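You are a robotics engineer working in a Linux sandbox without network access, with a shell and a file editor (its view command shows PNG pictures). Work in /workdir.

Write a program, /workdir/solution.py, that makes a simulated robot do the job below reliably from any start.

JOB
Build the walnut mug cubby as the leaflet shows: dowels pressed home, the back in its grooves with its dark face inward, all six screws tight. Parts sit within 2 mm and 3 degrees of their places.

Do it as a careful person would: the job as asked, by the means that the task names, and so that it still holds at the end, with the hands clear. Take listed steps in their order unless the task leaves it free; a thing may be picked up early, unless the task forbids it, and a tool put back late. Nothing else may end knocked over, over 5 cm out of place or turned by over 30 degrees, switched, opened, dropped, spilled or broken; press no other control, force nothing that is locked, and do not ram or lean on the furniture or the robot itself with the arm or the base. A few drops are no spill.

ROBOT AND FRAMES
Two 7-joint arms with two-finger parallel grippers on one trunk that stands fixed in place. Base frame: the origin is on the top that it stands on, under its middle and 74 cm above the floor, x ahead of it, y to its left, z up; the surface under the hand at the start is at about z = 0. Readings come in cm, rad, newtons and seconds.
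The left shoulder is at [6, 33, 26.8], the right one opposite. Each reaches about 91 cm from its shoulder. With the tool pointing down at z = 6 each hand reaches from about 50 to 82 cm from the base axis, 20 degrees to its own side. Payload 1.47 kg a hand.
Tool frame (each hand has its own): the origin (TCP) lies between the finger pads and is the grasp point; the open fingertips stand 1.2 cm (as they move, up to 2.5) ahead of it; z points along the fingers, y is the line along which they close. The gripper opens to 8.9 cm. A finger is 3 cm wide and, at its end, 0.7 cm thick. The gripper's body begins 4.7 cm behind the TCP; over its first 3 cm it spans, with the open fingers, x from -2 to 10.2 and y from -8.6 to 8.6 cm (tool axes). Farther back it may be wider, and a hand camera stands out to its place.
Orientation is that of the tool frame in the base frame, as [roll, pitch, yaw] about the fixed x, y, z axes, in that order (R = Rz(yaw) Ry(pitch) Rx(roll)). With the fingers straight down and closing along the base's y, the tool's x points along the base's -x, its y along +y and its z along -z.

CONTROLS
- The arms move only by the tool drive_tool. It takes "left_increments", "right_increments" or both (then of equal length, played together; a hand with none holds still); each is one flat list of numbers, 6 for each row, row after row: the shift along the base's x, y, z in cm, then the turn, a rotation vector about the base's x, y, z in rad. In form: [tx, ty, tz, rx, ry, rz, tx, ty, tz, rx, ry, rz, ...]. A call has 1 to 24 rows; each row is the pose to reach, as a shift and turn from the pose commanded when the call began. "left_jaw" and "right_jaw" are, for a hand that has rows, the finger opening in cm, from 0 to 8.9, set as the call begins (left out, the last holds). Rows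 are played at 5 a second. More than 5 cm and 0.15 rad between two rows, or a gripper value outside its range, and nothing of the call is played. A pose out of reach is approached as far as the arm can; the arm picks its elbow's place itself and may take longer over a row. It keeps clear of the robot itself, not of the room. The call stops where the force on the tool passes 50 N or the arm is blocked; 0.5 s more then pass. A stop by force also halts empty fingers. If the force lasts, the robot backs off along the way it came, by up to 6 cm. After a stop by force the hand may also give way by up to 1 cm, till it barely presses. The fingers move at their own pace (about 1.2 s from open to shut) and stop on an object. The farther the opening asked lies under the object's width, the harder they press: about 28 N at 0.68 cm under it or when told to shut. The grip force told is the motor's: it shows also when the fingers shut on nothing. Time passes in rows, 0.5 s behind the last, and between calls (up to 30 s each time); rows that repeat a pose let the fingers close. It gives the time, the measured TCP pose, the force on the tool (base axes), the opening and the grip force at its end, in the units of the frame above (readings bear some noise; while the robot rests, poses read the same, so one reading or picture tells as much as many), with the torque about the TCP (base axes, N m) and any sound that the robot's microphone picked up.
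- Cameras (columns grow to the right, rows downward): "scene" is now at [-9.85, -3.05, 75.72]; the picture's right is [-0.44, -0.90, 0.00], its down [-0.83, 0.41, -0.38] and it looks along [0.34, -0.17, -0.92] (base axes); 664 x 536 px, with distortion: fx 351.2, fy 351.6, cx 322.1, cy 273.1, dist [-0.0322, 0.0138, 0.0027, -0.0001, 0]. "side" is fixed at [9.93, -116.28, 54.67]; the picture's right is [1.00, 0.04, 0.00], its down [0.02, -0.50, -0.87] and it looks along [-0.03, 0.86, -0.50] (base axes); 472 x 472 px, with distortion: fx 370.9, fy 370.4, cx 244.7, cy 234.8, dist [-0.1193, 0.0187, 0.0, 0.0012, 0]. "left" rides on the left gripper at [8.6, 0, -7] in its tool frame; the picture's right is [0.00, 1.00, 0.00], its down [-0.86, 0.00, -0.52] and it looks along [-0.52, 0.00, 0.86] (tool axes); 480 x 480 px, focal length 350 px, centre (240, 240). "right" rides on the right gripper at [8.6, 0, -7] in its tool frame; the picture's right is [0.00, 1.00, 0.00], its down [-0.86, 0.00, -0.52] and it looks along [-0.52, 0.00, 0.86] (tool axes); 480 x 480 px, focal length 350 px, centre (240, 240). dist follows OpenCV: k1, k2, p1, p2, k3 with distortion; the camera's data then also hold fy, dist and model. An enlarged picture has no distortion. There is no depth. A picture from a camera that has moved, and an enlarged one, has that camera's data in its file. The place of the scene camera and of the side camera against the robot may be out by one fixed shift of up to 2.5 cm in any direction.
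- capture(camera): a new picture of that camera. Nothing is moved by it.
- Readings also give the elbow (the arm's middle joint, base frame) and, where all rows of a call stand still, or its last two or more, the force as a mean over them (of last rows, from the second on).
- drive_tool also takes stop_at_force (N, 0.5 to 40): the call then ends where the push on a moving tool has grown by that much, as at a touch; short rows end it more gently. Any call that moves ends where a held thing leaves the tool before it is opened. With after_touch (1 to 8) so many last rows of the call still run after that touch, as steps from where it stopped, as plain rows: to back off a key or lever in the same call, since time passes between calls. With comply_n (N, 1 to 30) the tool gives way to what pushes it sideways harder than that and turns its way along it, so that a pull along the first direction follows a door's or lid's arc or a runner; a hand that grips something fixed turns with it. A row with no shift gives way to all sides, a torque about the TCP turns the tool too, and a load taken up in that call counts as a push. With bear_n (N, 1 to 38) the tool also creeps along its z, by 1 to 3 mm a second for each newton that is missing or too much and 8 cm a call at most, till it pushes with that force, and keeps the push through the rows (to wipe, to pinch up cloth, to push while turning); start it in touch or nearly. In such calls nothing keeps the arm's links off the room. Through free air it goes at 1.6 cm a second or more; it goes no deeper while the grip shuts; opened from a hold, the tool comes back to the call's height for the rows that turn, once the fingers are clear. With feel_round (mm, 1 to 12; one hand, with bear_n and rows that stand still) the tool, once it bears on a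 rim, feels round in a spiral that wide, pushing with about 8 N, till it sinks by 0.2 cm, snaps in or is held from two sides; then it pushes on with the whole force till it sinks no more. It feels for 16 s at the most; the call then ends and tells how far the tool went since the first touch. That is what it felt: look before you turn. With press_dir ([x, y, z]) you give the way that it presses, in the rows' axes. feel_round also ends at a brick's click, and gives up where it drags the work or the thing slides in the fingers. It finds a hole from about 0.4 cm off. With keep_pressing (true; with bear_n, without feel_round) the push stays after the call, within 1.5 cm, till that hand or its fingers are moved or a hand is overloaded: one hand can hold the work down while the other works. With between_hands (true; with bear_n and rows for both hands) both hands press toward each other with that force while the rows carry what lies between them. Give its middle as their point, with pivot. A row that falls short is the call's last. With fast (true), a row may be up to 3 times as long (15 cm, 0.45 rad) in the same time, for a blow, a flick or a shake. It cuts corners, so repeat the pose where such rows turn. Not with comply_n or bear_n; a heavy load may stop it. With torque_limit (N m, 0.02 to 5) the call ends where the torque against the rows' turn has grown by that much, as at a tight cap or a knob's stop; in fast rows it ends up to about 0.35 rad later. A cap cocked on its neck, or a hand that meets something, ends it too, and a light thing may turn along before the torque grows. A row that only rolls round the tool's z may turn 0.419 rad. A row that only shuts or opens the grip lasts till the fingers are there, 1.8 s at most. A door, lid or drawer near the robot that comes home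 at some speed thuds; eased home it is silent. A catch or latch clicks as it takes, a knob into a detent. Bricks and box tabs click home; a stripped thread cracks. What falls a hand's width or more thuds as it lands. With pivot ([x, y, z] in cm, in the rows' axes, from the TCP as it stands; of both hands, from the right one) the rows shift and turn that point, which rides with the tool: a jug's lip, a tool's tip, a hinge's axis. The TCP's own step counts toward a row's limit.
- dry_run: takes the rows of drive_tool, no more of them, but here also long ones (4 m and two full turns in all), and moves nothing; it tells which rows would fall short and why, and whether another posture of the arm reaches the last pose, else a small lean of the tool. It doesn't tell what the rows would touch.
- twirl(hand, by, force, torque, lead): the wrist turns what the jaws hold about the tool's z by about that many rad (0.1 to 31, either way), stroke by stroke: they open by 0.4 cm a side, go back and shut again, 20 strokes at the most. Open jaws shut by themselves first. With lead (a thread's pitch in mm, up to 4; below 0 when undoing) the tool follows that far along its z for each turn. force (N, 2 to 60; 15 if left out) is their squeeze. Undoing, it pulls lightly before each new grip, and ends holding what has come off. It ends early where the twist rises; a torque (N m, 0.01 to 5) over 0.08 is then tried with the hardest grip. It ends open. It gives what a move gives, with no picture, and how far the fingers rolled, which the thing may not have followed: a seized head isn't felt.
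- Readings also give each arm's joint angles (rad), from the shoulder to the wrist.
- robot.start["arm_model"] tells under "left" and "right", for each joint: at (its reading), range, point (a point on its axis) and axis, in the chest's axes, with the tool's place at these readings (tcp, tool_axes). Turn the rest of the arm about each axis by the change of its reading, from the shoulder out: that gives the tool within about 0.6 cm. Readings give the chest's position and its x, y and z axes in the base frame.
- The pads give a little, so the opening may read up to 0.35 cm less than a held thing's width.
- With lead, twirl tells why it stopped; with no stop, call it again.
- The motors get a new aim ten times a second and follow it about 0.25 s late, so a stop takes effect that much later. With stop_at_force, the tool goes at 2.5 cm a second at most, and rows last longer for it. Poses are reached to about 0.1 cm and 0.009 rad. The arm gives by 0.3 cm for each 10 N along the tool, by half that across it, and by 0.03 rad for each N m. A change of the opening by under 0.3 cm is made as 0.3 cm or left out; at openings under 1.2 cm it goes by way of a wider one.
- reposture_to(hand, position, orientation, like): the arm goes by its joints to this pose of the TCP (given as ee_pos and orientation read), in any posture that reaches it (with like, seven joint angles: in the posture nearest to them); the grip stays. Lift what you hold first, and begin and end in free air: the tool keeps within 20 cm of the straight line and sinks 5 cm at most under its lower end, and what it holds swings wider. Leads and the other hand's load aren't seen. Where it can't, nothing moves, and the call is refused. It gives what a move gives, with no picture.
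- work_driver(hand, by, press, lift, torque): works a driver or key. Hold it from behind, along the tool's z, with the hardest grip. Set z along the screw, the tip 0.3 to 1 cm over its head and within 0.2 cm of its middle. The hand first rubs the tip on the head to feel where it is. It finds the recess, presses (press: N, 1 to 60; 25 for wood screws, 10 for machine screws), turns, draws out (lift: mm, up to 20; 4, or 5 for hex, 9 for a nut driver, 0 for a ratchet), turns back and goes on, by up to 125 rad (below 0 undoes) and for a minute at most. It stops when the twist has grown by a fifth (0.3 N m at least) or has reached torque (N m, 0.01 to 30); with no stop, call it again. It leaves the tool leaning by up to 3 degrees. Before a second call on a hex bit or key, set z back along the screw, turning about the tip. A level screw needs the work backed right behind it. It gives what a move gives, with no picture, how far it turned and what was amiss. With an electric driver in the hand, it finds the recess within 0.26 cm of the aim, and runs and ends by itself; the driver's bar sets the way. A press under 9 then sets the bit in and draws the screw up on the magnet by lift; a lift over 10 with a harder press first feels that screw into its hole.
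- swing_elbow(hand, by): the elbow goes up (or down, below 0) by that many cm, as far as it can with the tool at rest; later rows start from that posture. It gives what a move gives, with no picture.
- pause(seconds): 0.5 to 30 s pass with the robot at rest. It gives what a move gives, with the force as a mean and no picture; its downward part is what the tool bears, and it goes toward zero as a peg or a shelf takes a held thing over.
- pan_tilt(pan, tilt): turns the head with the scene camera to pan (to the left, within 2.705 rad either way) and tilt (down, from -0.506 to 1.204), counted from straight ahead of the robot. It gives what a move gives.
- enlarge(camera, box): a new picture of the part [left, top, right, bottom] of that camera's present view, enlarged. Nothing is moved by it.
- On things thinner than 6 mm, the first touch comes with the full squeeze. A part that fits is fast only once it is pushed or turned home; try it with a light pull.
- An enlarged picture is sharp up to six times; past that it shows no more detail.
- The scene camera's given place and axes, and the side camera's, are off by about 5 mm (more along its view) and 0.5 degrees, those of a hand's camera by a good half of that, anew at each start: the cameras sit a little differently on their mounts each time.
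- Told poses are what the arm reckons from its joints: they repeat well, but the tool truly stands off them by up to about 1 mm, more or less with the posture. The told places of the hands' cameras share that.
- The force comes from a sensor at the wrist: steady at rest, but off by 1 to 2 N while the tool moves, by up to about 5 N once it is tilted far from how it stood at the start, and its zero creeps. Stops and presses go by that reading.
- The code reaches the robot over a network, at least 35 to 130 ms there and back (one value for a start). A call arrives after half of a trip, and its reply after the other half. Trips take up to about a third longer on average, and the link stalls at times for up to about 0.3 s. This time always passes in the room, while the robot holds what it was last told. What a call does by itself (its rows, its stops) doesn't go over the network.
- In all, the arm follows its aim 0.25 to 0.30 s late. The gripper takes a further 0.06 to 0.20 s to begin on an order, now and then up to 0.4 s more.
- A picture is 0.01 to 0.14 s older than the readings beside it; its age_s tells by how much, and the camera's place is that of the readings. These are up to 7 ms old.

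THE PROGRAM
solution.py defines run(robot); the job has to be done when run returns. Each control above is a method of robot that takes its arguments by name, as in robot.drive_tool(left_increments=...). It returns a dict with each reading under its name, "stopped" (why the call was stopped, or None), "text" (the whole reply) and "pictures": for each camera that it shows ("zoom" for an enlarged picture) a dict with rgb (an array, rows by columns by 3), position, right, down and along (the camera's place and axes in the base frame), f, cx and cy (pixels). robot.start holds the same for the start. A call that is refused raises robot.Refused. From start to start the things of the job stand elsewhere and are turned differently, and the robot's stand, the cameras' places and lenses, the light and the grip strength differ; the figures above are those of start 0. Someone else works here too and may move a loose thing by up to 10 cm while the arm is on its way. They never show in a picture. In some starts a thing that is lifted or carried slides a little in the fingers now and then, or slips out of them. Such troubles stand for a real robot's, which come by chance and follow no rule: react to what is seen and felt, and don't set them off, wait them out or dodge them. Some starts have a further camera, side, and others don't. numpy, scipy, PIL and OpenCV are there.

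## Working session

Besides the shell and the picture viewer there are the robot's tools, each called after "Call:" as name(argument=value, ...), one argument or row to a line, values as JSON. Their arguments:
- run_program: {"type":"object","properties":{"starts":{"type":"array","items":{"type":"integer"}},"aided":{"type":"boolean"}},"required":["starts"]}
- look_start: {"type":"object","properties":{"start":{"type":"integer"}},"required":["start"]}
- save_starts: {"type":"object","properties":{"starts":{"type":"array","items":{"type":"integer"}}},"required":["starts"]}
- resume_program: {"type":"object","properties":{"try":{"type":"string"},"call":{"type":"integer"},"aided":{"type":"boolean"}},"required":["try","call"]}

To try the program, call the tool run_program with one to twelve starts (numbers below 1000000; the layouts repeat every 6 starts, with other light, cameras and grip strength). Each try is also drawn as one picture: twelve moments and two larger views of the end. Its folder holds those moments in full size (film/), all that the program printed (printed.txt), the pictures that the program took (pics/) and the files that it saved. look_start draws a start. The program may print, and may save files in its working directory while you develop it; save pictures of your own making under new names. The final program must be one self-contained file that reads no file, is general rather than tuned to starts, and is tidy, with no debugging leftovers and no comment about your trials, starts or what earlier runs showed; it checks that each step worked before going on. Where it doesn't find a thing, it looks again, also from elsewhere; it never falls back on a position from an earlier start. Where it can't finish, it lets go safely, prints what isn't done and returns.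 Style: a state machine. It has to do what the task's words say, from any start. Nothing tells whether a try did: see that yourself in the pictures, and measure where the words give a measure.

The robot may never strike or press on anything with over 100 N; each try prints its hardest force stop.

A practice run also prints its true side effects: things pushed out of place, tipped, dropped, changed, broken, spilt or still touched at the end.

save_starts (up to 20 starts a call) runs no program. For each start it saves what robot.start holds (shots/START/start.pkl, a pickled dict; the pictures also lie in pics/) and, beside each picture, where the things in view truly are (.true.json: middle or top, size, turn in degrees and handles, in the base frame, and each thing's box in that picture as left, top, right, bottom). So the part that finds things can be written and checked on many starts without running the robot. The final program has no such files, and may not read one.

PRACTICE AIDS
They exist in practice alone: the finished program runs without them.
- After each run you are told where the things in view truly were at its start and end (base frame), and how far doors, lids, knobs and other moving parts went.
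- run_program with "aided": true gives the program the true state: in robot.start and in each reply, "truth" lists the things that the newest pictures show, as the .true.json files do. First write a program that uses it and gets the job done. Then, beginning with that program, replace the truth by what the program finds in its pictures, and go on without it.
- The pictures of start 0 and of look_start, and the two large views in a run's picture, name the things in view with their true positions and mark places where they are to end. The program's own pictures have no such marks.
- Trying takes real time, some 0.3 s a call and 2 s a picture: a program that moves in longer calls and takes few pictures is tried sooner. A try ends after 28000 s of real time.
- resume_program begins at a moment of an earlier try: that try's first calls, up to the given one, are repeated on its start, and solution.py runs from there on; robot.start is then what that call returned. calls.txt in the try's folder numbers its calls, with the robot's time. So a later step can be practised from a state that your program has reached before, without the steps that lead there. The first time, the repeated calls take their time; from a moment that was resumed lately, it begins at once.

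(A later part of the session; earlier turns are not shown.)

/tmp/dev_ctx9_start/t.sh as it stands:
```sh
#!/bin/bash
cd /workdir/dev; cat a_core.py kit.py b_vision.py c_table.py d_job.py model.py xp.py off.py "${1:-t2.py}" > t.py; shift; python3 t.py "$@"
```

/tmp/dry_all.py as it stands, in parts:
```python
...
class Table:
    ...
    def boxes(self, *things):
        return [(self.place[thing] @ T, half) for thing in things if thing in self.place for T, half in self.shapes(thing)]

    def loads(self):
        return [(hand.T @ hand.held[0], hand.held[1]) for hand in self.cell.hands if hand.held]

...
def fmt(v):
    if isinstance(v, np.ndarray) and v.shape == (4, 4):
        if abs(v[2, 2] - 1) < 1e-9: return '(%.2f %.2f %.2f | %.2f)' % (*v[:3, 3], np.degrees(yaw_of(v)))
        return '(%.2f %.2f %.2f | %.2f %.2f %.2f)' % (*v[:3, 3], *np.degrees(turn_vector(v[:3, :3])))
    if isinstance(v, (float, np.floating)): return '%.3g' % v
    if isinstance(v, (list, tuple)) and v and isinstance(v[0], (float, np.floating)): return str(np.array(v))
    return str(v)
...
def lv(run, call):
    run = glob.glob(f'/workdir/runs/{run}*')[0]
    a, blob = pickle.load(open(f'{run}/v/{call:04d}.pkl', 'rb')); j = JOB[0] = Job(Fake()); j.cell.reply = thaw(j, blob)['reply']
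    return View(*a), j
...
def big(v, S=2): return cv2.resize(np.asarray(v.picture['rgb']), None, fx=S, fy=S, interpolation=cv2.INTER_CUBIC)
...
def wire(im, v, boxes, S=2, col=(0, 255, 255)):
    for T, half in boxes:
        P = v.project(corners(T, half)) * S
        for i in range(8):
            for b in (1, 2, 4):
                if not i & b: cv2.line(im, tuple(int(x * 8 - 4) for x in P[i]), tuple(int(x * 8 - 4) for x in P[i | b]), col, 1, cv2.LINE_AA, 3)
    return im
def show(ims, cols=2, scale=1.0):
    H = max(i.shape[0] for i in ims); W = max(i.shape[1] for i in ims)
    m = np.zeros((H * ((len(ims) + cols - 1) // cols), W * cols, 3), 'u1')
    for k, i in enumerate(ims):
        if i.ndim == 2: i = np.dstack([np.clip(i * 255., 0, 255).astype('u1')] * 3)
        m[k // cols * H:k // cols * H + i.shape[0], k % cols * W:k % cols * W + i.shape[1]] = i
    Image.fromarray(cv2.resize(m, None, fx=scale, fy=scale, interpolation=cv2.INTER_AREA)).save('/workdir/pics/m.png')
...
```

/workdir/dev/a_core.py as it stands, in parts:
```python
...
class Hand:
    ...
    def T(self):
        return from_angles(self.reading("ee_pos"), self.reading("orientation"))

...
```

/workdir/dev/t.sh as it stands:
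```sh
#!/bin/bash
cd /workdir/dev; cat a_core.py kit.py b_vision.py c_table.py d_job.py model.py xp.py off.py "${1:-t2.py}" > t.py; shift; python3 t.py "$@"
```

View /workdir/runs/065_start24/film.png

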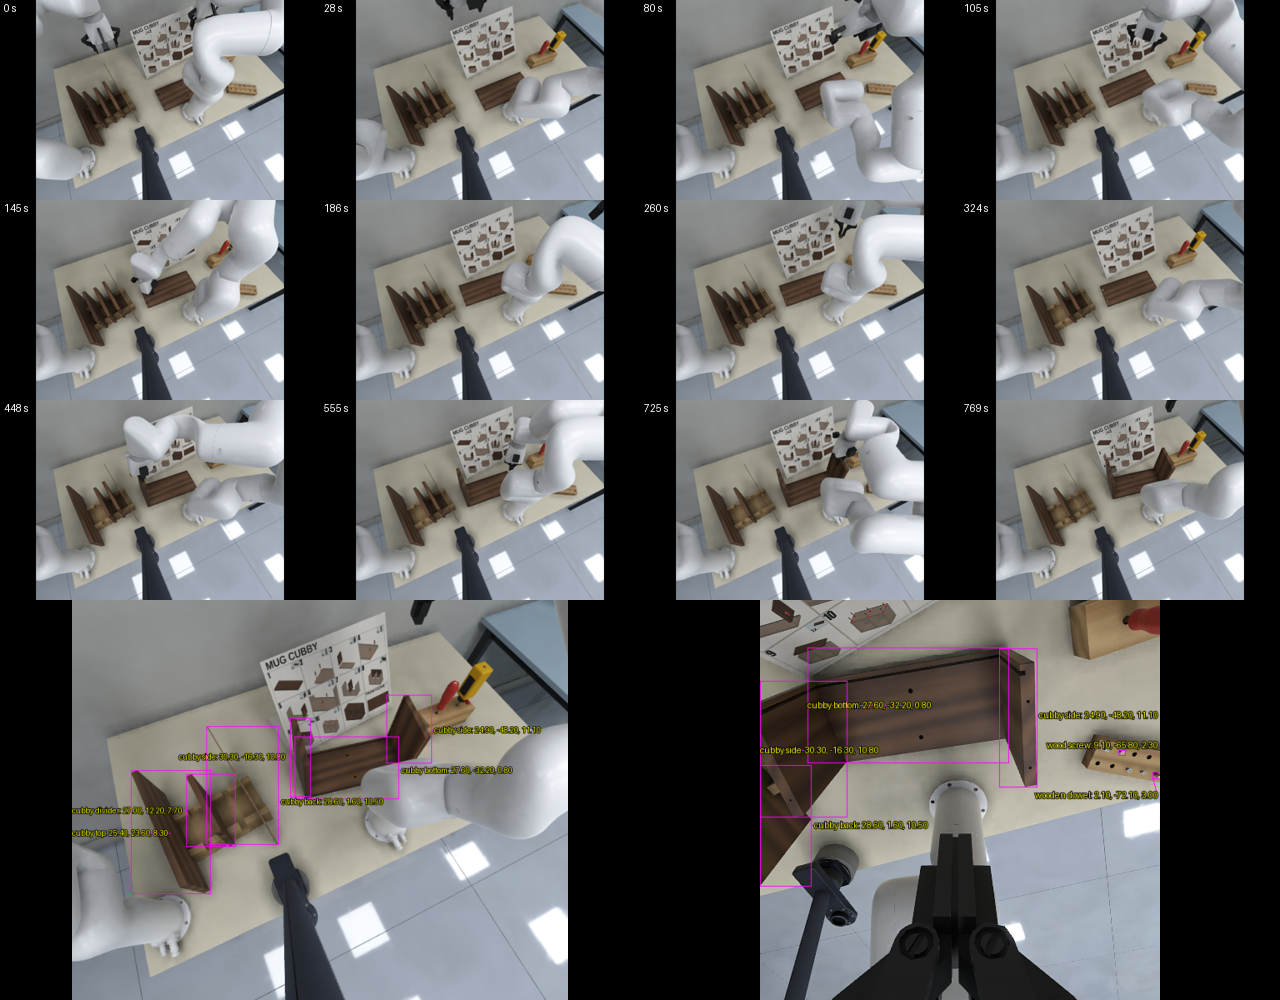

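```bash
cd /workdir/dev; cat c_table.py; cat kit.py
```

```text
# ---------------------------------------------------------------- the things on the table

class Table:
    """What is known of the things on the table, and the ways to look for them.

    The main hand is the one before which the kit lies; the other one is the far hand."""

    def __init__(self, robot):
        self.cell = Cell(robot)
        self.main, self.far = self.cell.hands
        self.place = {}
        self.racked, self.built, self.filled = list(SLOT), ["bottom"], []

    def shapes(self, thing):
        """The boxes that a thing consists of, in its own frame."""
        if thing == "rack":
            return RACK_BASE + [(in_rack(part), HALF[part]) for part in self.racked]
        if thing == "cubby":
            return [(pose(PLACE[part]), HALF[part]) for part in self.built]
        return {"stand": [STAND], "block": [BLOCK], "driver": [DRIVER], "leaflet": LEAFLET_STEPS}[thing]

    def boxes(self, *things):
        return [(self.place[thing] @ T, half) for thing in things if thing in self.place for T, half in self.shapes(thing)]

    def loads(self):
        return [(hand.T @ hand.held[0], hand.held[1]) for hand in self.cell.hands if hand.held]

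    def hiders(self, *but):
        return self.boxes(*(thing for thing in self.place if thing not in ("leaflet", *but)))

    def note(self, thing, T=None):
        """Keeps where a thing stands, for the arms to stay clear of it."""
        self.place[thing] = T = self.place[thing] if T is None else T
        extra = {"stand": [STAND_PINS], "block": [BLOCK_TOOLS]}.get(thing, [])
        self.cell.boxes[thing] = self.boxes(thing) + [(T @ B, half) for B, half in extra]

    def add_part(self, part):
        self.built.append(part)
        self.note("cubby")

    def search(self, thing, views, near=None, within=13.0):
        """Looks for a thing's shape in the views, all over the table or near a point; tells whether it is there."""
        colour, low, high, yaws, spacing, least = SEARCH[thing]
        if near is not None:
            low, high = near[:2] - within, near[:2] + within
        solids = [LEAFLET] if thing == "leaflet" else [corners(*box) for box in self.shapes(thing)]
        hiders = self.boxes(*(other for other in ("rack", "driver") if other != thing)) + self.loads()
        hiders += self.boxes("block") if thing == "stand" else []
        T, score = Silhouettes(views, colour, solids, hiders).find(low, high, rad(yaws), spacing)
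        log("search", thing, T, score)
        if score > least:
            self.note(thing, T)
        return score > least

    def sightings(self, thing, view, camera=None):
        """A thing's outline, and the cubby's free holes; the numbers are its shift and turn on the table."""
        T, hiders, shapes = self.place[thing], self.hiders(thing) + self.loads(), self.shapes(thing)
        if thing == "rack" and "back" in self.racked:  # the thin back may lean in its slot
            B, half = shapes.pop(len(RACK_BASE) + self.racked.index("back"))
            hiders.append((T @ B, np.add(half, (0.8, 0, 0))))
        holes = SCREW_HOLES if "top" in self.built else [hole for part in HOLES for hole in HOLES[part]]
        holes = [hole for hole in holes if hole not in self.filled and thing == "cubby"]
        return [Sighting(view, lambda n: T @ flat(*n[:3]), shapes, hiders, rings, camera=camera)
                for rings in [None] + [ring_outline(holes, HOLE_RADIUS)] * bool(holes)]

    def track(self, thing, view, least=0.5, doubt=0.15):
        """Makes a thing's place exact; tells whether it stands about where it stood."""
        fit = Fit(self.sightings(thing, view), (0.5, 0.5, 0.03), 1.0)
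        share = fit.share(0.25 if thing == "rack" else 0.1)
        log("track", thing, fit.numbers * (1, 1, 57.3), "share", share, fit.supports, "doubt", fit.doubt)
        if share < least or fit.doubt[:2].max() > doubt:
            return False
        self.note(thing, self.place[thing] @ flat(*fit.numbers))
        return True

    def find(self, thing):
        """Looks for a thing from high above, from several places if need be."""
        hand, middle = self.main, self.place[thing][:3, 3]
        for offset in ((0, 0), (8, 8), (8, -8)):
            eye = np.r_[np.array([max(middle[0], 26), middle[1]]) + offset, 52 + 6 * ("top" in self.built)]
            options = [viewpoint(eye, middle, X)]
            if hand.held:  # the load hides the middle of the picture
                sides = [self.place[thing][:3, :3] @ turn(heading * Z) @ X for heading in self.outward(thing, (0, 0), 6)]
                options = [aimed(np.r_[middle[:2] + np.divide(offset, 2), 48], -Z, side) for side in sides]
            hand.travel(options[hand.choose([[option] for option in options])])
            view = hand.look()
            if self.track(thing, view) or (self.search(thing, [view], middle) and self.track(thing, view)):
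                return view
        raise Trouble(f"the {thing} is not to be seen")

    def find_driver(self):
        """Finds the middle and the turn of the driver's square upper end, from straight above."""
        hand = self.main
        for _ in range(4):
            T = self.place["driver"]
            hand.travel(viewpoint(T[:3, 3] + 50 * Z, T[:3, 3], X))
            view = hand.look(apply(T, (0, 0, DRIVER_TOP)), 6)
            patches = cv2.findContours(is_yellow(view).astype(np.uint8), cv2.RETR_EXTERNAL, cv2.CHAIN_APPROX_NONE)[0]
            outline = max(patches, key=cv2.contourArea, default=np.zeros((1, 1, 2)))[:, 0] + 0.5
            middle, size, angle = cv2.minAreaRect(view.at_height(outline, DRIVER_TOP - 0.5)[:, :2].astype(np.float32))
            log("driver", middle, size, angle)
            if np.abs(np.subtract(size, 4.2)).max() < 0.35:
                self.note("driver", flat(*middle, yaw_of(T) + wrap(4 * (rad(angle) - yaw_of(T))) / 4))
                return
            if not self.search("driver", [hand.look()], T[:3, 3]):
                break
        raise Trouble("the driver is not to be seen")

    def approach(self, thing, options, above, roll=0.0):
        """Takes the main hand over the best of some poses in a thing's frame and looks; gives that pose and the view.

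        At that pose the hand will have room to roll by this angle."""
        hand = self.main
        for least, doubt in ((0.5, 0.15), (0.4, 1), (0.3, 1), (0.3, 1)):
            targets = [self.place[thing] @ option for option in options]
            ways = [[drawn_back(T, above), T, T @ flat(0, 0, roll)] for T in targets]
            best = hand.choose(ways)
            hand.travel(*ways[best])
            view = hand.look()
            if not self.track(thing, view, least, doubt):
                self.find(thing)
                if thing == "cubby" and len(self.built) == 1 and self.off_site()[1].max() > 2:
                    raise Astray("the bottom has been moved")
            elif np.linalg.norm((self.place[thing] @ options[best] - targets[best])[:3, 3]) < 1.2:
                return self.place[thing] @ options[best], view
        raise Trouble(f"the {thing} doesn't keep its place")

    def outward(self, thing, point, count):
        """Headings in a thing's frame, those first that point away from the main arm's base."""
        away = np.array(point[:2]) - apply(inverse(self.place[thing]), self.main.base)[:2]
        return sorted(np.arange(count) * 2 * np.pi / count, key=lambda h: -away @ (np.cos(h), np.sin(h)))

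    def watch(self, hand, target, eyes):
        """Takes a hand's camera to one of some eyes, with their upward sides; y counts toward the main arm's side."""
        T = self.place["cubby"] @ np.diag((1, self.main.side, 1, 1))
        options = [viewpoint(apply(T, eye), apply(T, target), T[:3, :3] @ up) for eye, up in eyes]
        hand.travel(options[hand.choose([[option] for option in options])])

    def park(self, hand):
        """Takes a hand up and away, with its arm's broad shoulder turned from where the other one works."""
        away = np.array((24, 8 * hand.side, 0) if hand is self.main else (-12, 41 * hand.side, 0))
        posture = hand.travel(aimed(hand.base + away + 47 * Z, -Z, away))
        if abs(hand.q[0] - posture[0]) > 0.2:
            hand.reposture(posture)

    def building_site(self):
        """Where both arms can work on the cubby and nothing stands in its way."""
        side, others = self.main.side, self.boxes("rack", "block", "stand", "leaflet")
        rim = np.array([(x, y, 1) for x in np.linspace(-7.5, 7.5, 5) for y in np.linspace(-17, 17, 9)])

        def cost(T):
            gap = min(box_distance(apply(T, rim), B, half).min() for B, half in others)
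            reach = np.linalg.norm(apply(T, (-4.8, 16.2 * side, 0)) - self.main.base)
            return np.hypot(T[0, 3] - 28.5, (T[1, 3] - 24 * side) / 1.5) + 2 * max(3.5 - gap, 0) + 2 * max(16.5 - reach, 0)

        sites = [flat(x, y * side, rad(32.5 - x) * side) for x in np.arange(26.5, 30, 0.5) for y in np.arange(20, 28, 0.5)]
        return min(sites, key=cost)

    def off_site(self):
        """The middle and the ends of the bottom's face, and how far each lies from its place on the building site."""
        spots = np.array([(0, 0, THICK), (0, 11, THICK), (0, -11, THICK)])
        return spots, np.linalg.norm(apply(self.building_site(), spots) - apply(self.place["cubby"], spots), axis=1)

    def locate_in_rack(self, part, view):
        """The pose of one board in the rack, where it has some play."""
        rack, slot = self.place["rack"], pose((0, SLOT[part], 2))
        others = [(rack @ B, half) for B, half in RACK_BASE + [(in_rack(p), HALF[p]) for p in self.racked if p != part]]
        board = Sighting(view, lambda n: rack @ slot @ moved(np.eye(4), n[:6]) @ inverse(slot) @ in_rack(part),
                         [(np.eye(4), HALF[part])], others + self.boxes("cubby"))
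        fit = Fit([board], (0.5, 0.15, 0.05, 0.03, 0.002, 0.015), 1.3)
        log("in rack", part, fit.numbers, fit.support, fit.doubt)
        if fit.share(0.1) < 0.5:
            raise Trouble(f"the {part} isn't seen in the rack")
        return board.place(fit.numbers)

    def measure_held(self, holder, views):
        """Finds how a board lies in a hand, which these views show."""
        (T, half), tool = holder.held, holder.tool_in(views[0])
        best, found = 0.6, None
        for reach, slide, twist in [(2.0, 0.4, 0)] + [(3.5, 1.5, twist) for twist in (0, 0.2, -0.2, 0.4, -0.4, 0.6, -0.6)]:
            B = pose(R=turn(twist * Y)) @ T
            sightings = [Sighting(view, lambda n: tool @ moved(np.eye(4), n[:6]) @ B, [(np.eye(4), half)], self.hiders())
                         for view in views]
            fit = Fit(sightings, (slide, 0.15, slide, 0.015, 0.08, 0.008), reach)
            share = fit.share(0.08)
            log("held", holder.name, twist, fit.numbers, "share", share, fit.support, "doubt", fit.doubt)
            if share > best:
                best, found = share, moved(np.eye(4), fit.numbers) @ B
            if best > 0.75:
                break
        if found is None:
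            raise Trouble(f"the board isn't seen in the {holder.name} hand")
        holder.carry(found, half)
        if np.linalg.norm((found - T)[:3, 3]) > 3:
            raise Trouble(f"the board has shifted in the {holder.name} hand")

    def measure_over(self, holder, spread, reach, cubby_spread=(0.2, 0.2, 0.006)):
        """The other hand's camera sees how a board lies in the holder's fingers; gives its pose in the cubby's frame."""
        T, tool, (B, half), view = self.place["cubby"], holder.T, holder.held, holder.other.look()
        gripper = [(tool @ pose((0, 0, -3)), (1.7, 2.3, 5.7)), (tool @ pose((0, 0, -12)), (6, 6, 8))]
        mount = np.repeat((0.3, 0.006), 3) * (1 if holder is self.main else 0.1)

        def camera(n):
            return view.T @ moved(np.eye(4), n[9:15])

        board = Sighting(view, lambda n: tool @ moved(np.eye(4), n[:6]) @ B, [(np.eye(4), half)],
                         self.hiders("driver") + gripper, camera=camera)
        cubby = Sighting(view, lambda n: T @ flat(*n[6:9]), self.shapes("cubby"),
                         self.hiders("cubby", "driver") + self.loads() + gripper, camera=camera)
        fit = Fit([board, cubby], (*spread, *cubby_spread, *mount), reach)
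        relative = inverse(cubby.place(fit.numbers)) @ board.place(fit.numbers)
        log("over", fit.numbers[:9], fit.supports, cubby.expected, relative, fit.doubt[:9])
        if fit.supports[0] < 0.5 or (fit.supports[1] < 0.5 and cubby.expected > 20 and cubby_spread[0] > 0.01):
            raise Trouble("the board isn't seen over the cubby")
        holder.carry(moved(np.eye(4), fit.numbers[:6]) @ B, half)
        self.note("cubby", cubby.place(fit.numbers))
        return relative

    def measure_laid_top(self):
        """The shift and turn by which the loose top lies off the uprights, as seen from behind and from one end."""
        T, views = self.place["cubby"], []
        for eyes in ([((22, 10, 45), X)], [((0, 25, 48), Y), ((4, 25, 48), X)]):
            self.watch(self.main, (0, 0, 15), eyes)
            views.append(self.main.look())
        *frame, top = self.shapes("cubby")
        sightings = [Sighting(view, place, boxes, self.hiders("cubby") + [(T @ B, half) for B, half in rest])
                     for view in views for place, boxes, rest in ((lambda n: T @ flat(*n[:3]), frame, [top]),
                                                                  (lambda n: T @ flat(*n[:3]) @ flat(*n[3:6]), [top], frame))]
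        fit = Fit(sightings, (0.3, 0.3, 0.01, 0.5, 0.5, 0.02), 1.5)
        log("laid top", fit.numbers, fit.supports, fit.doubt)
        if fit.share(0.15) < 0.6:
            raise Trouble("the top isn't seen on the cubby")
        self.note("cubby", T @ flat(*fit.numbers[:3]))
        return fit.numbers[3:]

# ---------------------------------------------------------------- the kit
# The cubby's frame lies under the middle of its bottom: x toward its back, y to the left, z up.
# A part's frame lies in its middle, with the axes that it has in the finished cubby.

THICK, HEIGHT = 1.6, 18.3
UPPER = THICK + HEIGHT
HALF = {"bottom": (7.5, 17, 0.8), "left side": (7.5, 0.8, 9.15), "right side": (7.5, 0.8, 9.15),
        "divider": (6.85, 0.8, 9.15), "back": (0.15, 15.9, 9.65), "top": (7.5, 17, 0.8)}
PLACE = {"bottom": (0, 0, 0.8), "left side": (0, 16.2, 10.75), "right side": (0, -16.2, 10.75),
         "divider": (-0.65, 0, 10.75), "back": (6.57, 0, 10.75), "top": (0, 0, 20.7)}
HOLES = {part: [(x, PLACE[part][1], THICK) for x in (-4.8, 3.5)] for part in ("left side", "right side", "divider")}

# The rack's frame: x along its boards, y across them, z up from the table.
SLOT = {"back": -11.15, "right side": -6.0, "divider": -0.5, "left side": 5.0, "top": 11.0}
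RACK_FLOOR = 0.8


def in_rack(part, slot=None):
    """The pose of a part in the rack's frame."""
    axes = {"back": np.c_[Y, -X, Z], "top": np.c_[Z, -X, -Y]}.get(part, np.c_[Z, -Y, X])
    return pose((0, SLOT[slot or part], RACK_FLOOR + (np.abs(axes) @ HALF[part])[2]), axes)


RACK_BASE = [(pose((0, 0, 0.4)), (7, 14.5, 0.4))] + [(pose((x, 0, 2)), (1.5, 14.5, 2)) for x in (-5.5, 5.5)]
STAND = (pose((0, 0, 1.55)), (3, 9, 1.55))
BLOCK = (pose((0, 0, 3.5)), (3.5, 9.5, 3.5))
DRIVER = (pose((0, 0, 15.9)), (2.1, 2.1, 6.7))
LEAFLET = [(x, y, z) for x, z in ((-9.65, 0), (9.65, 0), (6.5, 26.5)) for y in (-21, 21)]
LEAFLET_STEPS = [(pose((0.3 * z, 0, z + 2.2)), (9.65 - 0.3 * z, 21, 2.2)) for z in np.arange(6) * 4.4]
STAND_PINS = (pose((0, 0, 3.8)), (1.9, 7.9, 0.7))
BLOCK_TOOLS = (pose((0, 0, 13.3)), (2, 6.5, 6.5))
HOLE_RADIUS = 0.39
PINS = [(x, y) for x in (-1.5, 1.5) for y in (-7.5, -4.5, -1.5, 1.5, 4.5, 7.5)]
SCREW_HEAD, DOWEL_TOP = 3.95, 4.5
DOWEL, DOWEL_HOME, DOWEL_HALF = 3.0, 3.5, (0.4, 0.4, 1.5)

# The tool's pose from a dowel's middle: it leans, so that the arm also reaches the holes near its own base.
DOWEL_GRIP = aimed((0, 0, 0.5), turn(rad(15) * Y) @ -Z, X) @ pose((-0.6, 0, -TIP))

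# The tool's poses from a board's frame: in the rack, at the dowel end, and at the upper end.
RACK_GRIP = {"left side": aimed((6.5, 0, 1.5), -X, Z), "right side": aimed((8.1, 0, 1.5), -X, Z),
             "divider": aimed((6.3, 0, 1.5), -X, Z), "back": aimed((0, 0, 8.3), -Z, -Y), "top": aimed((6.2, 0, 0), -X, -Y)}
FOOT_GRIP = aimed((-1, 0, -7.65), Z, -X)
HEAD_GRIP = aimed((0.3, 0, 7.6), -Z, X)
TOP_SPREAD = (0.5, 0.1, 0.5, 0.03, 0.05, 0.02)

# Postures, high over the table, by which the wrist that holds the top turns round without its weight twisting it.
WRIST_TURN = [(0.9, -0.5, 0, 1.3, 0.2, 2.2, 2.4), (1.5, -0.4, 0, 1.5, -0.5, 1.8, -0.4),
              (1.4, -0.3, 0, 1.6, -1.8, 1.0, -0.1), (0.9, -0.4, 0, 1.9, -2.5, 1.1, 0.4)]

DRIVER_TOP, DRIVER_TIP = 22.6, 0.6
DRIVER_GRIP = aimed((0, 0, DRIVER_TOP - 3.3), -Z, X)
SCREW, HEAD_RADIUS, TOP = 3.5, 0.4, UPPER + THICK
SCREW_HOLES = [(x, y, TOP) for y in (16.2, -16.2, 0) for x in (-4.8, 3.5)]

BLOCK_TOP, BLOCK_HOLE = 7.0, 0.55

# The green end of the driver's bar, and the point about which the driver tilts in the fingers, in the tool's frame.
BAR_END, BAR_WIDTH, TILT_POINT = np.array((2.19, 0, 8.72)), 0.8, np.array((0, 0, 1.2))

# How far the wrist turns by itself when the bit seeks a screw's recess.
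SEEKING_TURN = 1.3
```

```bash
cd /workdir/runs/065_start24; ls; ls v | tail -12; sed -n '400,464p' calls.txt | cut -c1-260; cat /workdir/dev/off.py; cat /workdir/dev/xp.py
```

```text
calls.txt
film
film.png
log.txt
pics
printed.txt
s
solution.py
v
0298.pkl
0317.pkl
0326.pkl
0345.pkl
0349.pkl
0368.pkl
0371.pkl
0384.pkl
0387.pkl
0403.pkl
0405.pkl
0457.pkl
400 693.5 s reposture_to
401 694.3 s drive_tool
402 695.4 s pause
403 695.5 s capture
404 696.8 s pause
405 696.8 s enlarge
406 698.2 s drive_tool
407 699.0 s drive_tool
408 701.7 s drive_tool
409 702.5 s drive_tool
410 703.3 s drive_tool
411 704.1 s drive_tool
412 704.9 s drive_tool
413 707.5 s drive_tool
414 708.3 s drive_tool
415 709.1 s drive_tool
416 709.9 s drive_tool
417 710.7 s drive_tool
418 711.5 s drive_tool
419 714.3 s drive_tool
420 715.2 s drive_tool
421 716.0 s drive_tool
422 716.8 s drive_tool
423 717.6 s drive_tool
424 718.4 s drive_tool
425 721.2 s drive_tool
426 722.8 s drive_tool
427 723.5 s drive_tool
428 724.3 s drive_tool
429 725.1 s drive_tool
430 725.9 s drive_tool
431 728.8 s drive_tool
432 729.5 s drive_tool
433 730.3 s drive_tool
434 731.1 s drive_tool
435 731.9 s drive_tool
436 732.7 s drive_tool
437 735.7 s drive_tool
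438 736.5 s drive_tool
439 737.3 s drive_tool
440 738.1 s drive_tool
441 738.9 s drive_tool
442 739.6 s drive_tool
443 742.5 s drive_tool
444 743.3 s drive_tool
445 744.1 s drive_tool
446 744.9 s drive_tool
447 745.7 s drive_tool
448 746.5 s drive_tool
449 747.3 s drive_tool
450 750.1 s drive_tool
451 752.3 s drive_tool
452 753.1 s drive_tool
453 754.0 s drive_tool
454 755.1 s reposture_to
455 756.3 s drive_tool
456 757.4 s pause
457 757.5 s capture
458 759.7 s drive_tool
459 760.9 s reposture_to
460 763.8 s drive_tool
461 764.5 s drive_tool
462 765.3 s drive_tool
463 766.4 s reposture_to
464 768.7 s drive_tool

import glob, sys
class Fake:
    class Refused(Exception): pass
    def __init__(s, n=1): s.start = pickle.load(open(f'/workdir/shots/{n}/start.pkl', 'rb'))
def log(*a): print(' '.join(fmt(v) for v in a))
def lv(run, call):
    run = glob.glob(f'/workdir/runs/{run}*')[0]
    a, blob = pickle.load(open(f'{run}/v/{call:04d}.pkl', 'rb')); j = JOB[0] = Job(Fake()); j.cell.reply = thaw(j, blob)['reply']
    return View(*a), j
def ls(run): return [int(f[-8:-4]) for f in sorted(glob.glob(glob.glob(f'/workdir/runs/{run}*')[0] + '/v/*.pkl'))]
def big(v, S=2): return cv2.resize(np.asarray(v.picture['rgb']), None, fx=S, fy=S, interpolation=cv2.INTER_CUBIC)
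def draw(sightings, numbers, S=2):
    ims = {}
    for s in sightings:
        im = ims.setdefault(id(s.view), big(s.view, S))
        ok = np.abs(s.misfit(numbers)) < np.maximum(.05, .8 * s.scale)
        for p, o in zip(s.view.pixels(s.in_camera(numbers, s.points)), ok):
            cv2.circle(im, tuple(int(v) for v in p * S), 1, (0, 255, 0) if o else (255, 0, 0), -1)
    return list(ims.values())
def wire(im, v, boxes, S=2, col=(0, 255, 255)):
    for T, half in boxes:
        P = v.project(corners(T, half)) * S
        for i in range(8):
            for b in (1, 2, 4):
                if not i & b: cv2.line(im, tuple(int(x * 8 - 4) for x in P[i]), tuple(int(x * 8 - 4) for x in P[i | b]), col, 1, cv2.LINE_AA, 3)
    return im
def show(ims, cols=2, scale=1.0):
    H = max(i.shape[0] for i in ims); W = max(i.shape[1] for i in ims)
    m = np.zeros((H * ((len(ims) + cols - 1) // cols), W * cols, 3), 'u1')
    for k, i in enumerate(ims):
        if i.ndim == 2: i = np.dstack([np.clip(i * 255., 0, 255).astype('u1')] * 3)
        m[k // cols * H:k // cols * H + i.shape[0], k % cols * W:k % cols * W + i.shape[1]] = i
    Image.fromarray(cv2.resize(m, None, fx=scale, fy=scale, interpolation=cv2.INTER_AREA)).save('/workdir/pics/m.png')
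LAY = {0: dict(rack=(27,12.8,8.4), block=(31,-70,0), stand=(5.6,-68.9,-29), leaflet=(50.6,-36.3,7)),
 1: dict(rack=(27.3,68.3,5), block=(31,-10,0), stand=(9.95,-5.6,-5), leaflet=(58.1,22.5,-9)),
 2: dict(rack=(20,67,10), block=(31,-15,0), stand=(10.4,-15.2,37), leaflet=(51.7,23.5,9)),
 3: dict(rack=(28.4,66.5,9), block=(31,-10,0), stand=(12.1,.2,23), leaflet=(48.5,24.2,9)),
 4: dict(rack=(22.5,65.6,8), block=(31,-10,0), stand=(11.2,-6,-14), leaflet=(57.5,38.6,-3)),
 5: dict(rack=(25.6,68.7,17), block=(31,-10,0), stand=(14.2,-10.1,8), leaflet=(54.7,22.4,-16))}
def put(h, T=None, q=None):
    if q is None: q = h.rate([T])[0]
    T = h.arm.forward(q); r = h.cell.reply; n = h.name
    r[n + '_ee_pos'] = list(T[:3, 3]); r[n + '_orientation'] = to_angles(T); r[n + '_joint angles'] = list(q); h.aim = T
def layout(k, built=('bottom', 'left side', 'right side', 'divider', 'back')):
    j = JOB[0] = Job(Fake(k)); j.cell.reply = dict(j.cell.reply); L = LAY[k]
    j.main, j.far = j.cell.hands[::-1] if k == 0 else j.cell.hands
    j.built = list(built); j.racked = [p for p in SLOT if p not in built]
    for t, (x, y, a) in L.items(): j.note(t, flat(x, y, rad(a)))
    j.note('driver', j.place['block'] @ pose((0, -4.2, 0)))
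    j.note('cubby', j.building_site())
    for h in j.cell.hands:
        j.cell.reply[h.name + '_opening'] = 3.0
        q = h.arm.postures(aimed(h.base + (-12, 41 * h.side, 47), -Z, (-12, 41 * h.side, 0))); put(h, q=q[np.argmin(np.abs(q[:, 2]) + .1 * np.abs(q[:, 6]))])
    return j
def lst(run, name, k=0):
    f = sorted(glob.glob(glob.glob(f'/workdir/runs/{run}*')[0] + f'/s/*{name}*.pkl'))[k]
    j = JOB[0] = Job(Fake()); j.cell.reply = thaw(j, open(f, 'rb').read())['reply']; return j

import pickle, time, os, traceback
from PIL import Image
np.set_printoptions(precision=3, suppress=True, linewidth=200)
CALLS = [0]; LOG = []; JOB = [None]
class Rob:
    def __init__(s, r): s.r = r; s.start = dict(r.start); s.start.setdefault('arm_model', MODEL); s.Refused = r.Refused
    def __getattr__(s, n):
        def f(**k):
            try: r = getattr(s.r, n)(**k)
            except s.r.Refused as e:
                log('REFUSED', n, e); raise
            CALLS[0] += 1
            if r.get('sound') or r.get('heard'): log('SOUND', r.get('sound'), r.get('heard'))
            if r.get('stopped') and 'changed by as' not in r['stopped']: log('STOP', n, r['stopped'][:200], r['left_wrist_force'], r['right_wrist_force'])
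            return r
        return f
def fmt(v):
    if isinstance(v, np.ndarray) and v.shape == (4, 4):
        if abs(v[2, 2] - 1) < 1e-9: return '(%.2f %.2f %.2f | %.2f)' % (*v[:3, 3], np.degrees(yaw_of(v)))
        return '(%.2f %.2f %.2f | %.2f %.2f %.2f)' % (*v[:3, 3], *np.degrees(turn_vector(v[:3, :3])))
    if isinstance(v, (float, np.floating)): return '%.3g' % v
    if isinstance(v, (list, tuple)) and v and isinstance(v[0], (float, np.floating)): return str(np.array(v))
    return str(v)
def log(*a):
    line = '[%d %.0f] ' % (CALLS[0], JOB[0].cell.reply.get('clock', 0) if JOB[0] else 0) + ' '.join(fmt(v) for v in a)
    with open('log.txt', 'a') as f: f.write(line + '\n')
def say(h, tag=''):
    r = h.cell.reply; n = h.name
    log(tag, 'p', h.T[:3, 3], 'F', r[n + '_wrist_force'], 'M', r[n + '_ft_torque'], 'open', r[n + '_opening'], r[n + '_grasp_force'], {k: str(v)[:300 if k != 'stopped' else 70] for k, v in r.items() if not k.startswith(('left', 'right', 'chest', 'head', 'text', 'truth', 'pictures', 'stopped in', 'stops so', 'clock')) and v})
def shot(c, cam, name, at=None, size=None):
    r = c.call('capture', camera=cam); p = r['pictures'][cam]
    if at is not None:
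        v = np.array(at) - p['position']; d = v @ p['along']
        u, w = p['cx'] + p['f'] * (v @ p['right']) / d, p['cy'] + p['f'] * (v @ p['down']) / d; s = size * p['f'] / d / 2
        H, W = p['rgb'].shape[:2]; s = min(s, min(H, W) / 2 - 1); u = np.clip(u, s, W - s); w = np.clip(w, s, H - s)
        r = c.call('enlarge', camera=cam, box=[int(u - s), int(w - s), int(u + s), int(w + s)]); p = r['pictures']['zoom']
    Image.fromarray(p['rgb']).save(name + '.png')
    return r
def tr(r, name, near=None, d=3):
    for t in r.get('truth', []):
        if name in t['name'] and (near is None or np.linalg.norm(np.array(t['centre']) - near) < d): log('   truth', t['name'], t['centre'], t.get('yaw'), t.get('tilt'), t.get('foot_top_z'))
_look = Hand.look
def _lk(s, *a, **k):
    v = _look(s, *a, **k); os.makedirs('v', exist_ok=True); v.call = CALLS[0]
    pickle.dump(((v.picture, s.camera_error, s.table_colour, s.opening), freeze(JOB[0])), open('v/%04d.pkl' % CALLS[0], 'wb')); return v
Hand.look = _lk
_sweep = Hand.sweep
def _sw(s, goal):
    r = _sweep(s, goal)
    if not r: log('sweep', s.name, r, 'want', goal.round(2), 'got', s.q.round(2), s.cell.reply.get('stopped'))
    return r
Hand.sweep = _sw
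def freeze(j):
    d = {k: v for k, v in j.__dict__.items() if k not in ('cell', 'main', 'far', 'survey', 'pending')}
    return pickle.dumps(dict(job=d, main=j.main.name, boxes=j.cell.boxes, calls=CALLS[0], reply={k: v for k, v in j.cell.reply.items() if k != 'pictures'},
        hands=[{k: v for k, v in h.__dict__.items() if k not in ('cell', 'arm')} for h in j.cell.hands]))
def thaw(j, blob):
    d = pickle.loads(blob); d['job'].pop('again', 0); j.__dict__.update(d['job']); j.cell.boxes = d['boxes']; j.cell.boxes['wall'] = WALL; CALLS[0] = d['calls']
    for h, v in zip(j.cell.hands, d['hands']): h.__dict__.update(v)
    j.main, j.far = j.cell.hands if d['main'] == 'left' else j.cell.hands[::-1]
    return d
def keep(j, name):
    log('KEEP', name); open('state_%s.pkl' % name, 'wb').write(freeze(j))
RESUME = [None]
_init = Job.__init__
def _ini(s, robot):
    JOB[0] = None; _init(s, Rob(robot)); JOB[0] = s
    if RESUME[0]:
        blob = open('/workdir/runs/' + RESUME[0][0], 'rb').read(); thaw(s, blob); s.visits.clear(); s.survey = getattr(s, RESUME[0][1])
Job.__init__ = _ini
_enter = Job.enter
T0 = time.time()
def _en(s, state):
    log('STATE', state.__name__, s.part, s.hole, 'real %d' % (time.time() - T0))
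    os.makedirs('s', exist_ok=True); open('s/%04d_%s.pkl' % (CALLS[0], state.__name__), 'wb').write(freeze(s))
    return _enter(s, state)
Job.enter = _en
```

```bash
cd /workdir/dev; cat > t2.py <<'E'
ims=[]
for c in (326,403,405,457):
    v,j=lv('065_start24',c)
    print(c, fmt(j.place['cubby']), j.main.T[:3,3], j.main.held and fmt(j.main.held[0]))
    ims.append(wire(big(v),v,j.boxes('cubby')+j.loads()))
show(ims,2,0.75)
E
./t.sh t2.py
```

```text
326 (26.10 -26.71 0.00 | -2.68) [ 29.62 -43.59  10.06] (0.81 -0.08 2.97 | -178.38 0.18 23.50)
403 (25.97 -26.67 0.00 | -3.04) [ 25.28 -47.76  22.35] (-0.44 -0.02 7.62 | -179.79 -0.47 -0.42)
405 (25.72 -26.47 0.00 | -3.62) [ 25.28 -47.76  22.36] (-0.44 -0.02 7.62 | -179.79 -0.47 -0.42)
457 (25.72 -26.47 0.00 | -3.62) [ 24.84 -47.62  22.39] (-0.49 -0.08 7.65 | -179.86 -0.35 -0.38)
```

View /workdir/pics/m.png

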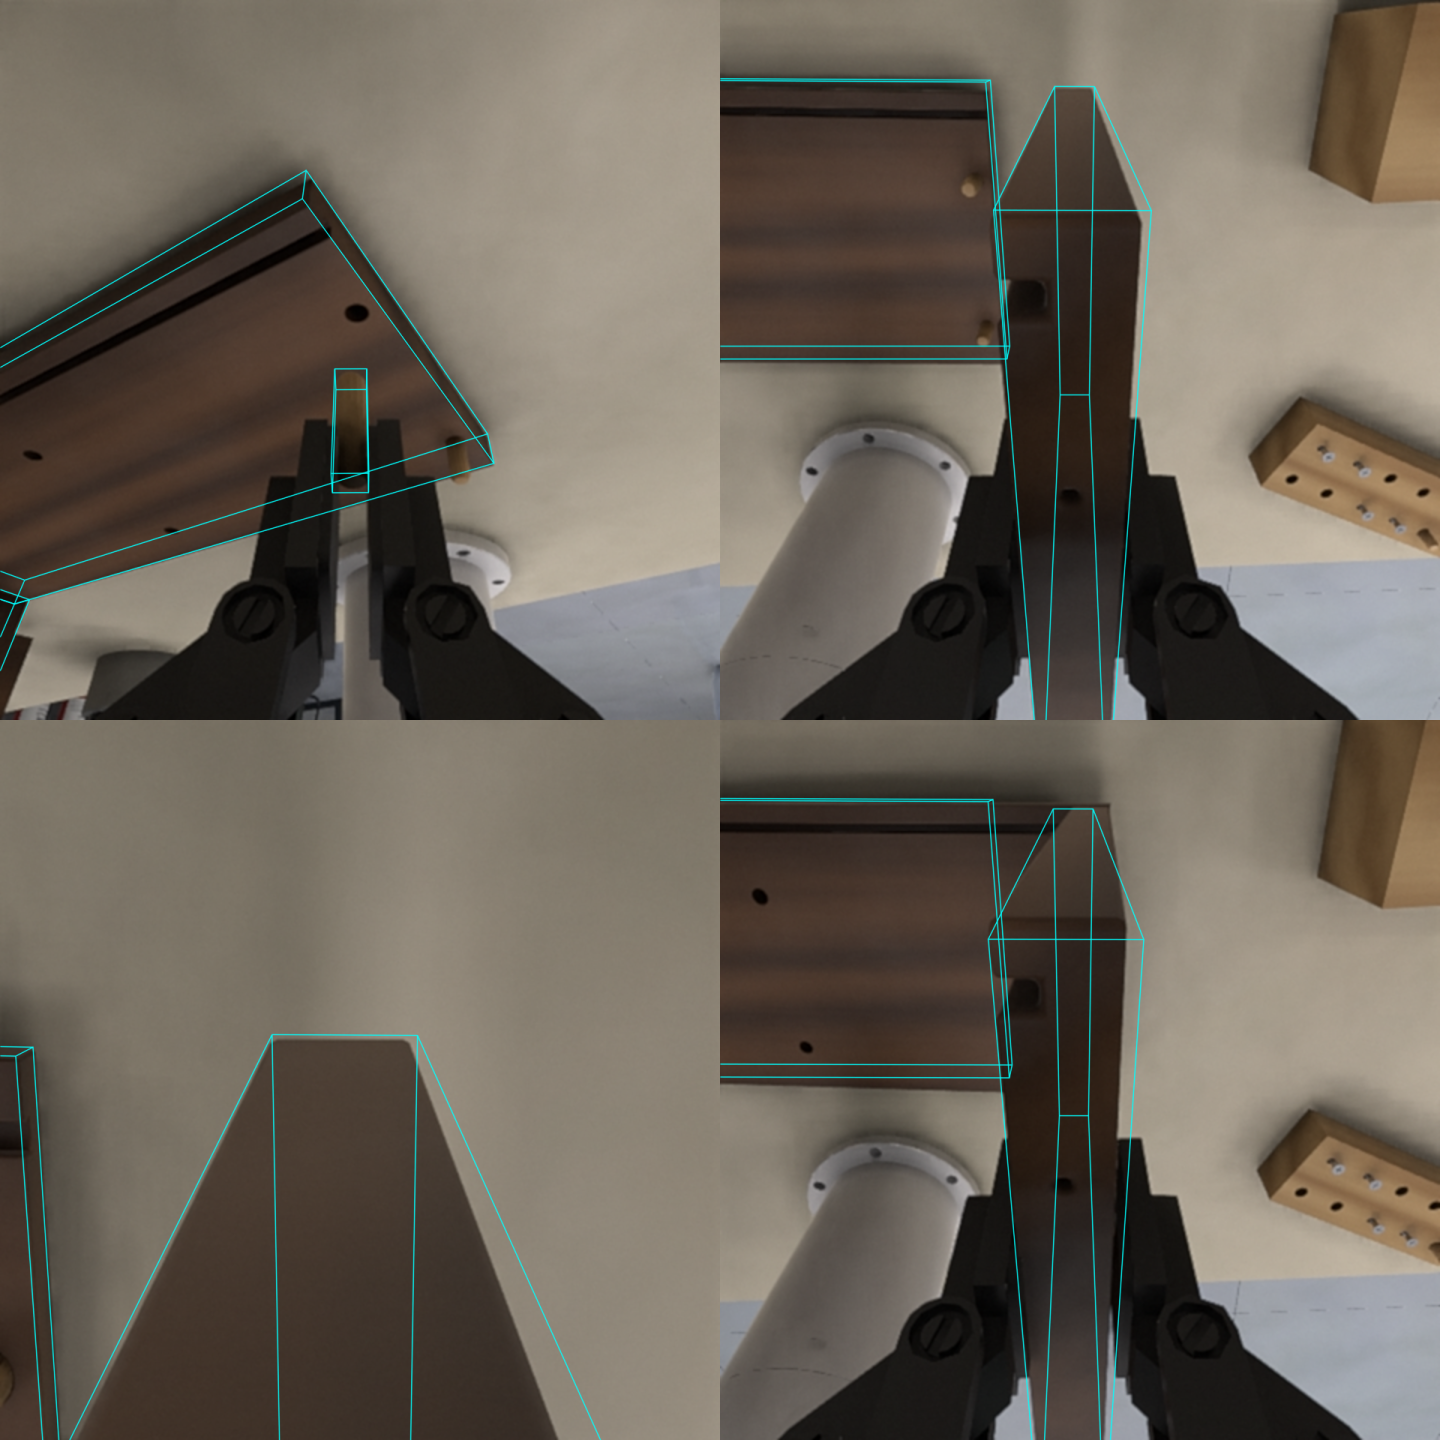

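```bash
cd /workdir/runs; awk -F'[][ ]' '$2>=868' 065_start25/log.txt | grep -v 'bit at (' | cut -c1-230 | sed 's/; the commanded pose is now the measured one//' | head -70; cat 065_start25/printed.txt
```

```text
[868 1761] shank 0.295
[868 1761] STATE drive_screw top [-4.8  0.  21.5] real 1320
[872 1769] track cubby [ 0.002  0.005 -0.014] share 0.964 [0.978 0.812] doubt [0.009 0.024 0.001]
[874 1770] shank 0.171
[876 1771] STOP work_driver the driver has come to a stand: the screw is home, or wants a harder push [ 0.4 -0.1 -4.2] [ 0.4  1.6 -1.4]
[876 1809] worked the driver has come to a stand: the screw is home, or wants a harder push bit at [23.462 24.004 21.636] yaw -0.724 [ 0.635 -0.895 -0.066  2.227 -0.063  1.813 -0.143]
[877 1810] STATE check_screw top [-4.8  0.  21.5] real 1369
[879 1812] shank -0.0275
[879 1812] spot [ 0.041 -0.045] 1 16
[879 1812] bit off [-0.316 -0.018  0.003]
[879 1812] STATE fetch_screw top [ 3.5  0.  21.5] real 1371
[883 1818] track stand [-0.029 -0.008 -0.172] share 1 [0.972] doubt [0.027 0.034 0.004]
[885 1820] spot [ 0.024 -0.04 ] 1 16
[887 1861] worked None bit at [12.451  1.96   5.619] yaw -2.44 [ 1.164 -0.567  0.176  2.51   0.106  1.176 -1.164]
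[890 1864] shank 0.129
[890 1864] STATE drive_screw top [ 3.5  0.  21.5] real 1405
[895 1874] track cubby [-0.02  -0.033  0.073] share 0.868 [0.861 1.   ] doubt [0.011 0.014 0.001]
[897 1876] shank 0.0784
[899 1877] STOP work_driver the bit climbs out: the screw is home, or wants a harder push [ 0.5  0.1 -3.8] [ 0.7  1.2 -2.1]
[899 1922] worked the bit climbs out: the screw is home, or wants a harder push bit at [31.695 24.517 20.778] yaw 0.049 [ 0.4   -0.665 -0.031  2.14  -0.042  1.662  0.421]
[900 1923] STATE check_screw top [ 3.5  0.  21.5] real 1475
[902 1924] shank 0.0136
[902 1924] spot [-0.118  0.052] 0.125 16
[905 1927] track cubby [ 0.043  0.023 -0.049] share 0.811 [0.804 0.688] doubt [0.011 0.016 0.001]
[909 1929] STOP work_driver the bit has left its recess [ 0.8  0.1 -4.3] [ 0.5  1.2 -2. ]
[909 1954] worked the bit has left its recess bit at [31.97  24.306 21.014] yaw 0.051 [ 0.379 -0.728 -0.003  2.194 -0.042  1.613  0.422]
[910 1955] STATE check_screw top [ 3.5  0.  21.5] real 1510
[912 1956] shank 0.0004
[912 1956] spot [-0.156  0.015] 0.125 16
[915 1958] track cubby [-0.04  -0.009 -0.038] share 0.814 [0.814 0.688] doubt [0.014 0.016 0.001]
[919 1961] SOUND None click
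[919 1961] STOP work_driver the twist has grown [ 1.1 -0.1 -5.3] [ 0.7  1.4 -1.8]
[919 2001] worked the twist has grown bit at [31.49  24.531 20.639] yaw 0.079 [ 0.342 -0.852  0.026  2.293 -0.031  1.552  0.436]
[920 2003] STATE check_screw top [ 3.5  0.  21.5] real 1570
[922 2004] shank 0.000771
[922 2004] spot [ 0.016 -0.121] 0.25 16
[925 2006] track cubby [ 0.277  0.076 -1.164] share 0.756 [0.74  0.688] doubt [0.014 0.016 0.001]
[929 2009] STOP work_driver the force on the tool passed its limit at 50 N (the readings are from after the stop) [ 0.3 -0.3 -3.7] [ 0.9  1.2 -1.8]
[929 2032] worked the force on the tool passed its limit at 50 N (the readings are from after the stop) bit at [31.603 24.561 20.863] yaw 0.04 [ 0.335 -0.867  0.017  2.304 -0.028  1.538 
[930 2033] STATE check_screw top [ 3.5  0.  21.5] real 1605
[932 2034] shank 0.00503
[932 2034] spot [-0.175  0.008] 0.125 16
[935 2036] track cubby [-0.026  0.001  0.009] share 0.761 [0.742 0.75 ] doubt [0.015 0.016 0.001]
[939 2039] STOP work_driver the force on the tool passed its limit at 50 N (the readings are from after the stop) [ 0.5 -0.3 -3.5] [ 0.9  1.1 -2.2]
[939 2064] worked the force on the tool passed its limit at 50 N (the readings are from after the stop) bit at [31.752 24.5   20.878] yaw 0.039 [ 0.319 -0.873  0.028  2.309 -0.021  1.531
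[940 2065] STATE check_screw top [ 3.5  0.  21.5] real 1637
[942 2066] shank 0.00939
[942 2066] spot [-0.094 -0.002] 0.188 16
[945 2068] track cubby [ 0.023 -0.026  0.026] share 0.781 [0.763 0.75 ] doubt [0.015 0.015 0.001]
[949 2071] SOUND None click
[949 2071] STOP work_driver the force on the tool passed its limit at 50 N (the readings are from after the stop) [ 0.   0.3 -1.1] [ 0.8  1.2 -1.7]
[949 2096] worked the force on the tool passed its limit at 50 N (the readings are from after the stop) bit at [31.773 24.515 20.83 ] yaw 0.04 [ 0.302 -0.92   0.045  2.344 -0.016  1.51  
[950 2098] STATE check_screw top [ 3.5  0.  21.5] real 1675
[952 2099] shank -0.0021
[952 2099] spot [-0.191  0.007] 0.188 16
[955 2101] track cubby [-0.026  0.003 -0.035] share 0.854 [0.845 0.688] doubt [0.014 0.016 0.001]
[959 2103] SOUND None click
[959 2103] STOP work_driver the twist has grown [ 0.7 -0.6 -1.3] [ 0.8  0.8 -1.6]
[959 2127] worked the twist has grown bit at [31.992 24.532 20.834] yaw 0.03 [ 0.29  -0.916  0.059  2.347 -0.016  1.499  0.358]
[960 2129] STATE check_screw top [ 3.5  0.  21.5] real 1706
[963 2134] track block [-0.036  0.182 -0.194] share 0.797 [0.797] doubt [0.015 0.024 0.002]
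[968 2138] spot [ 0.038 -0.164] 0.812 16
[970 2143] holstered [-0.015 -0.077 -0.267] [ 0.1 -0.5  0.6]
[975 2149] driver [ 31.151 -15.013] [4.136 4.125] 88
Not done: 0 dowels, 1 screws, parts []
```

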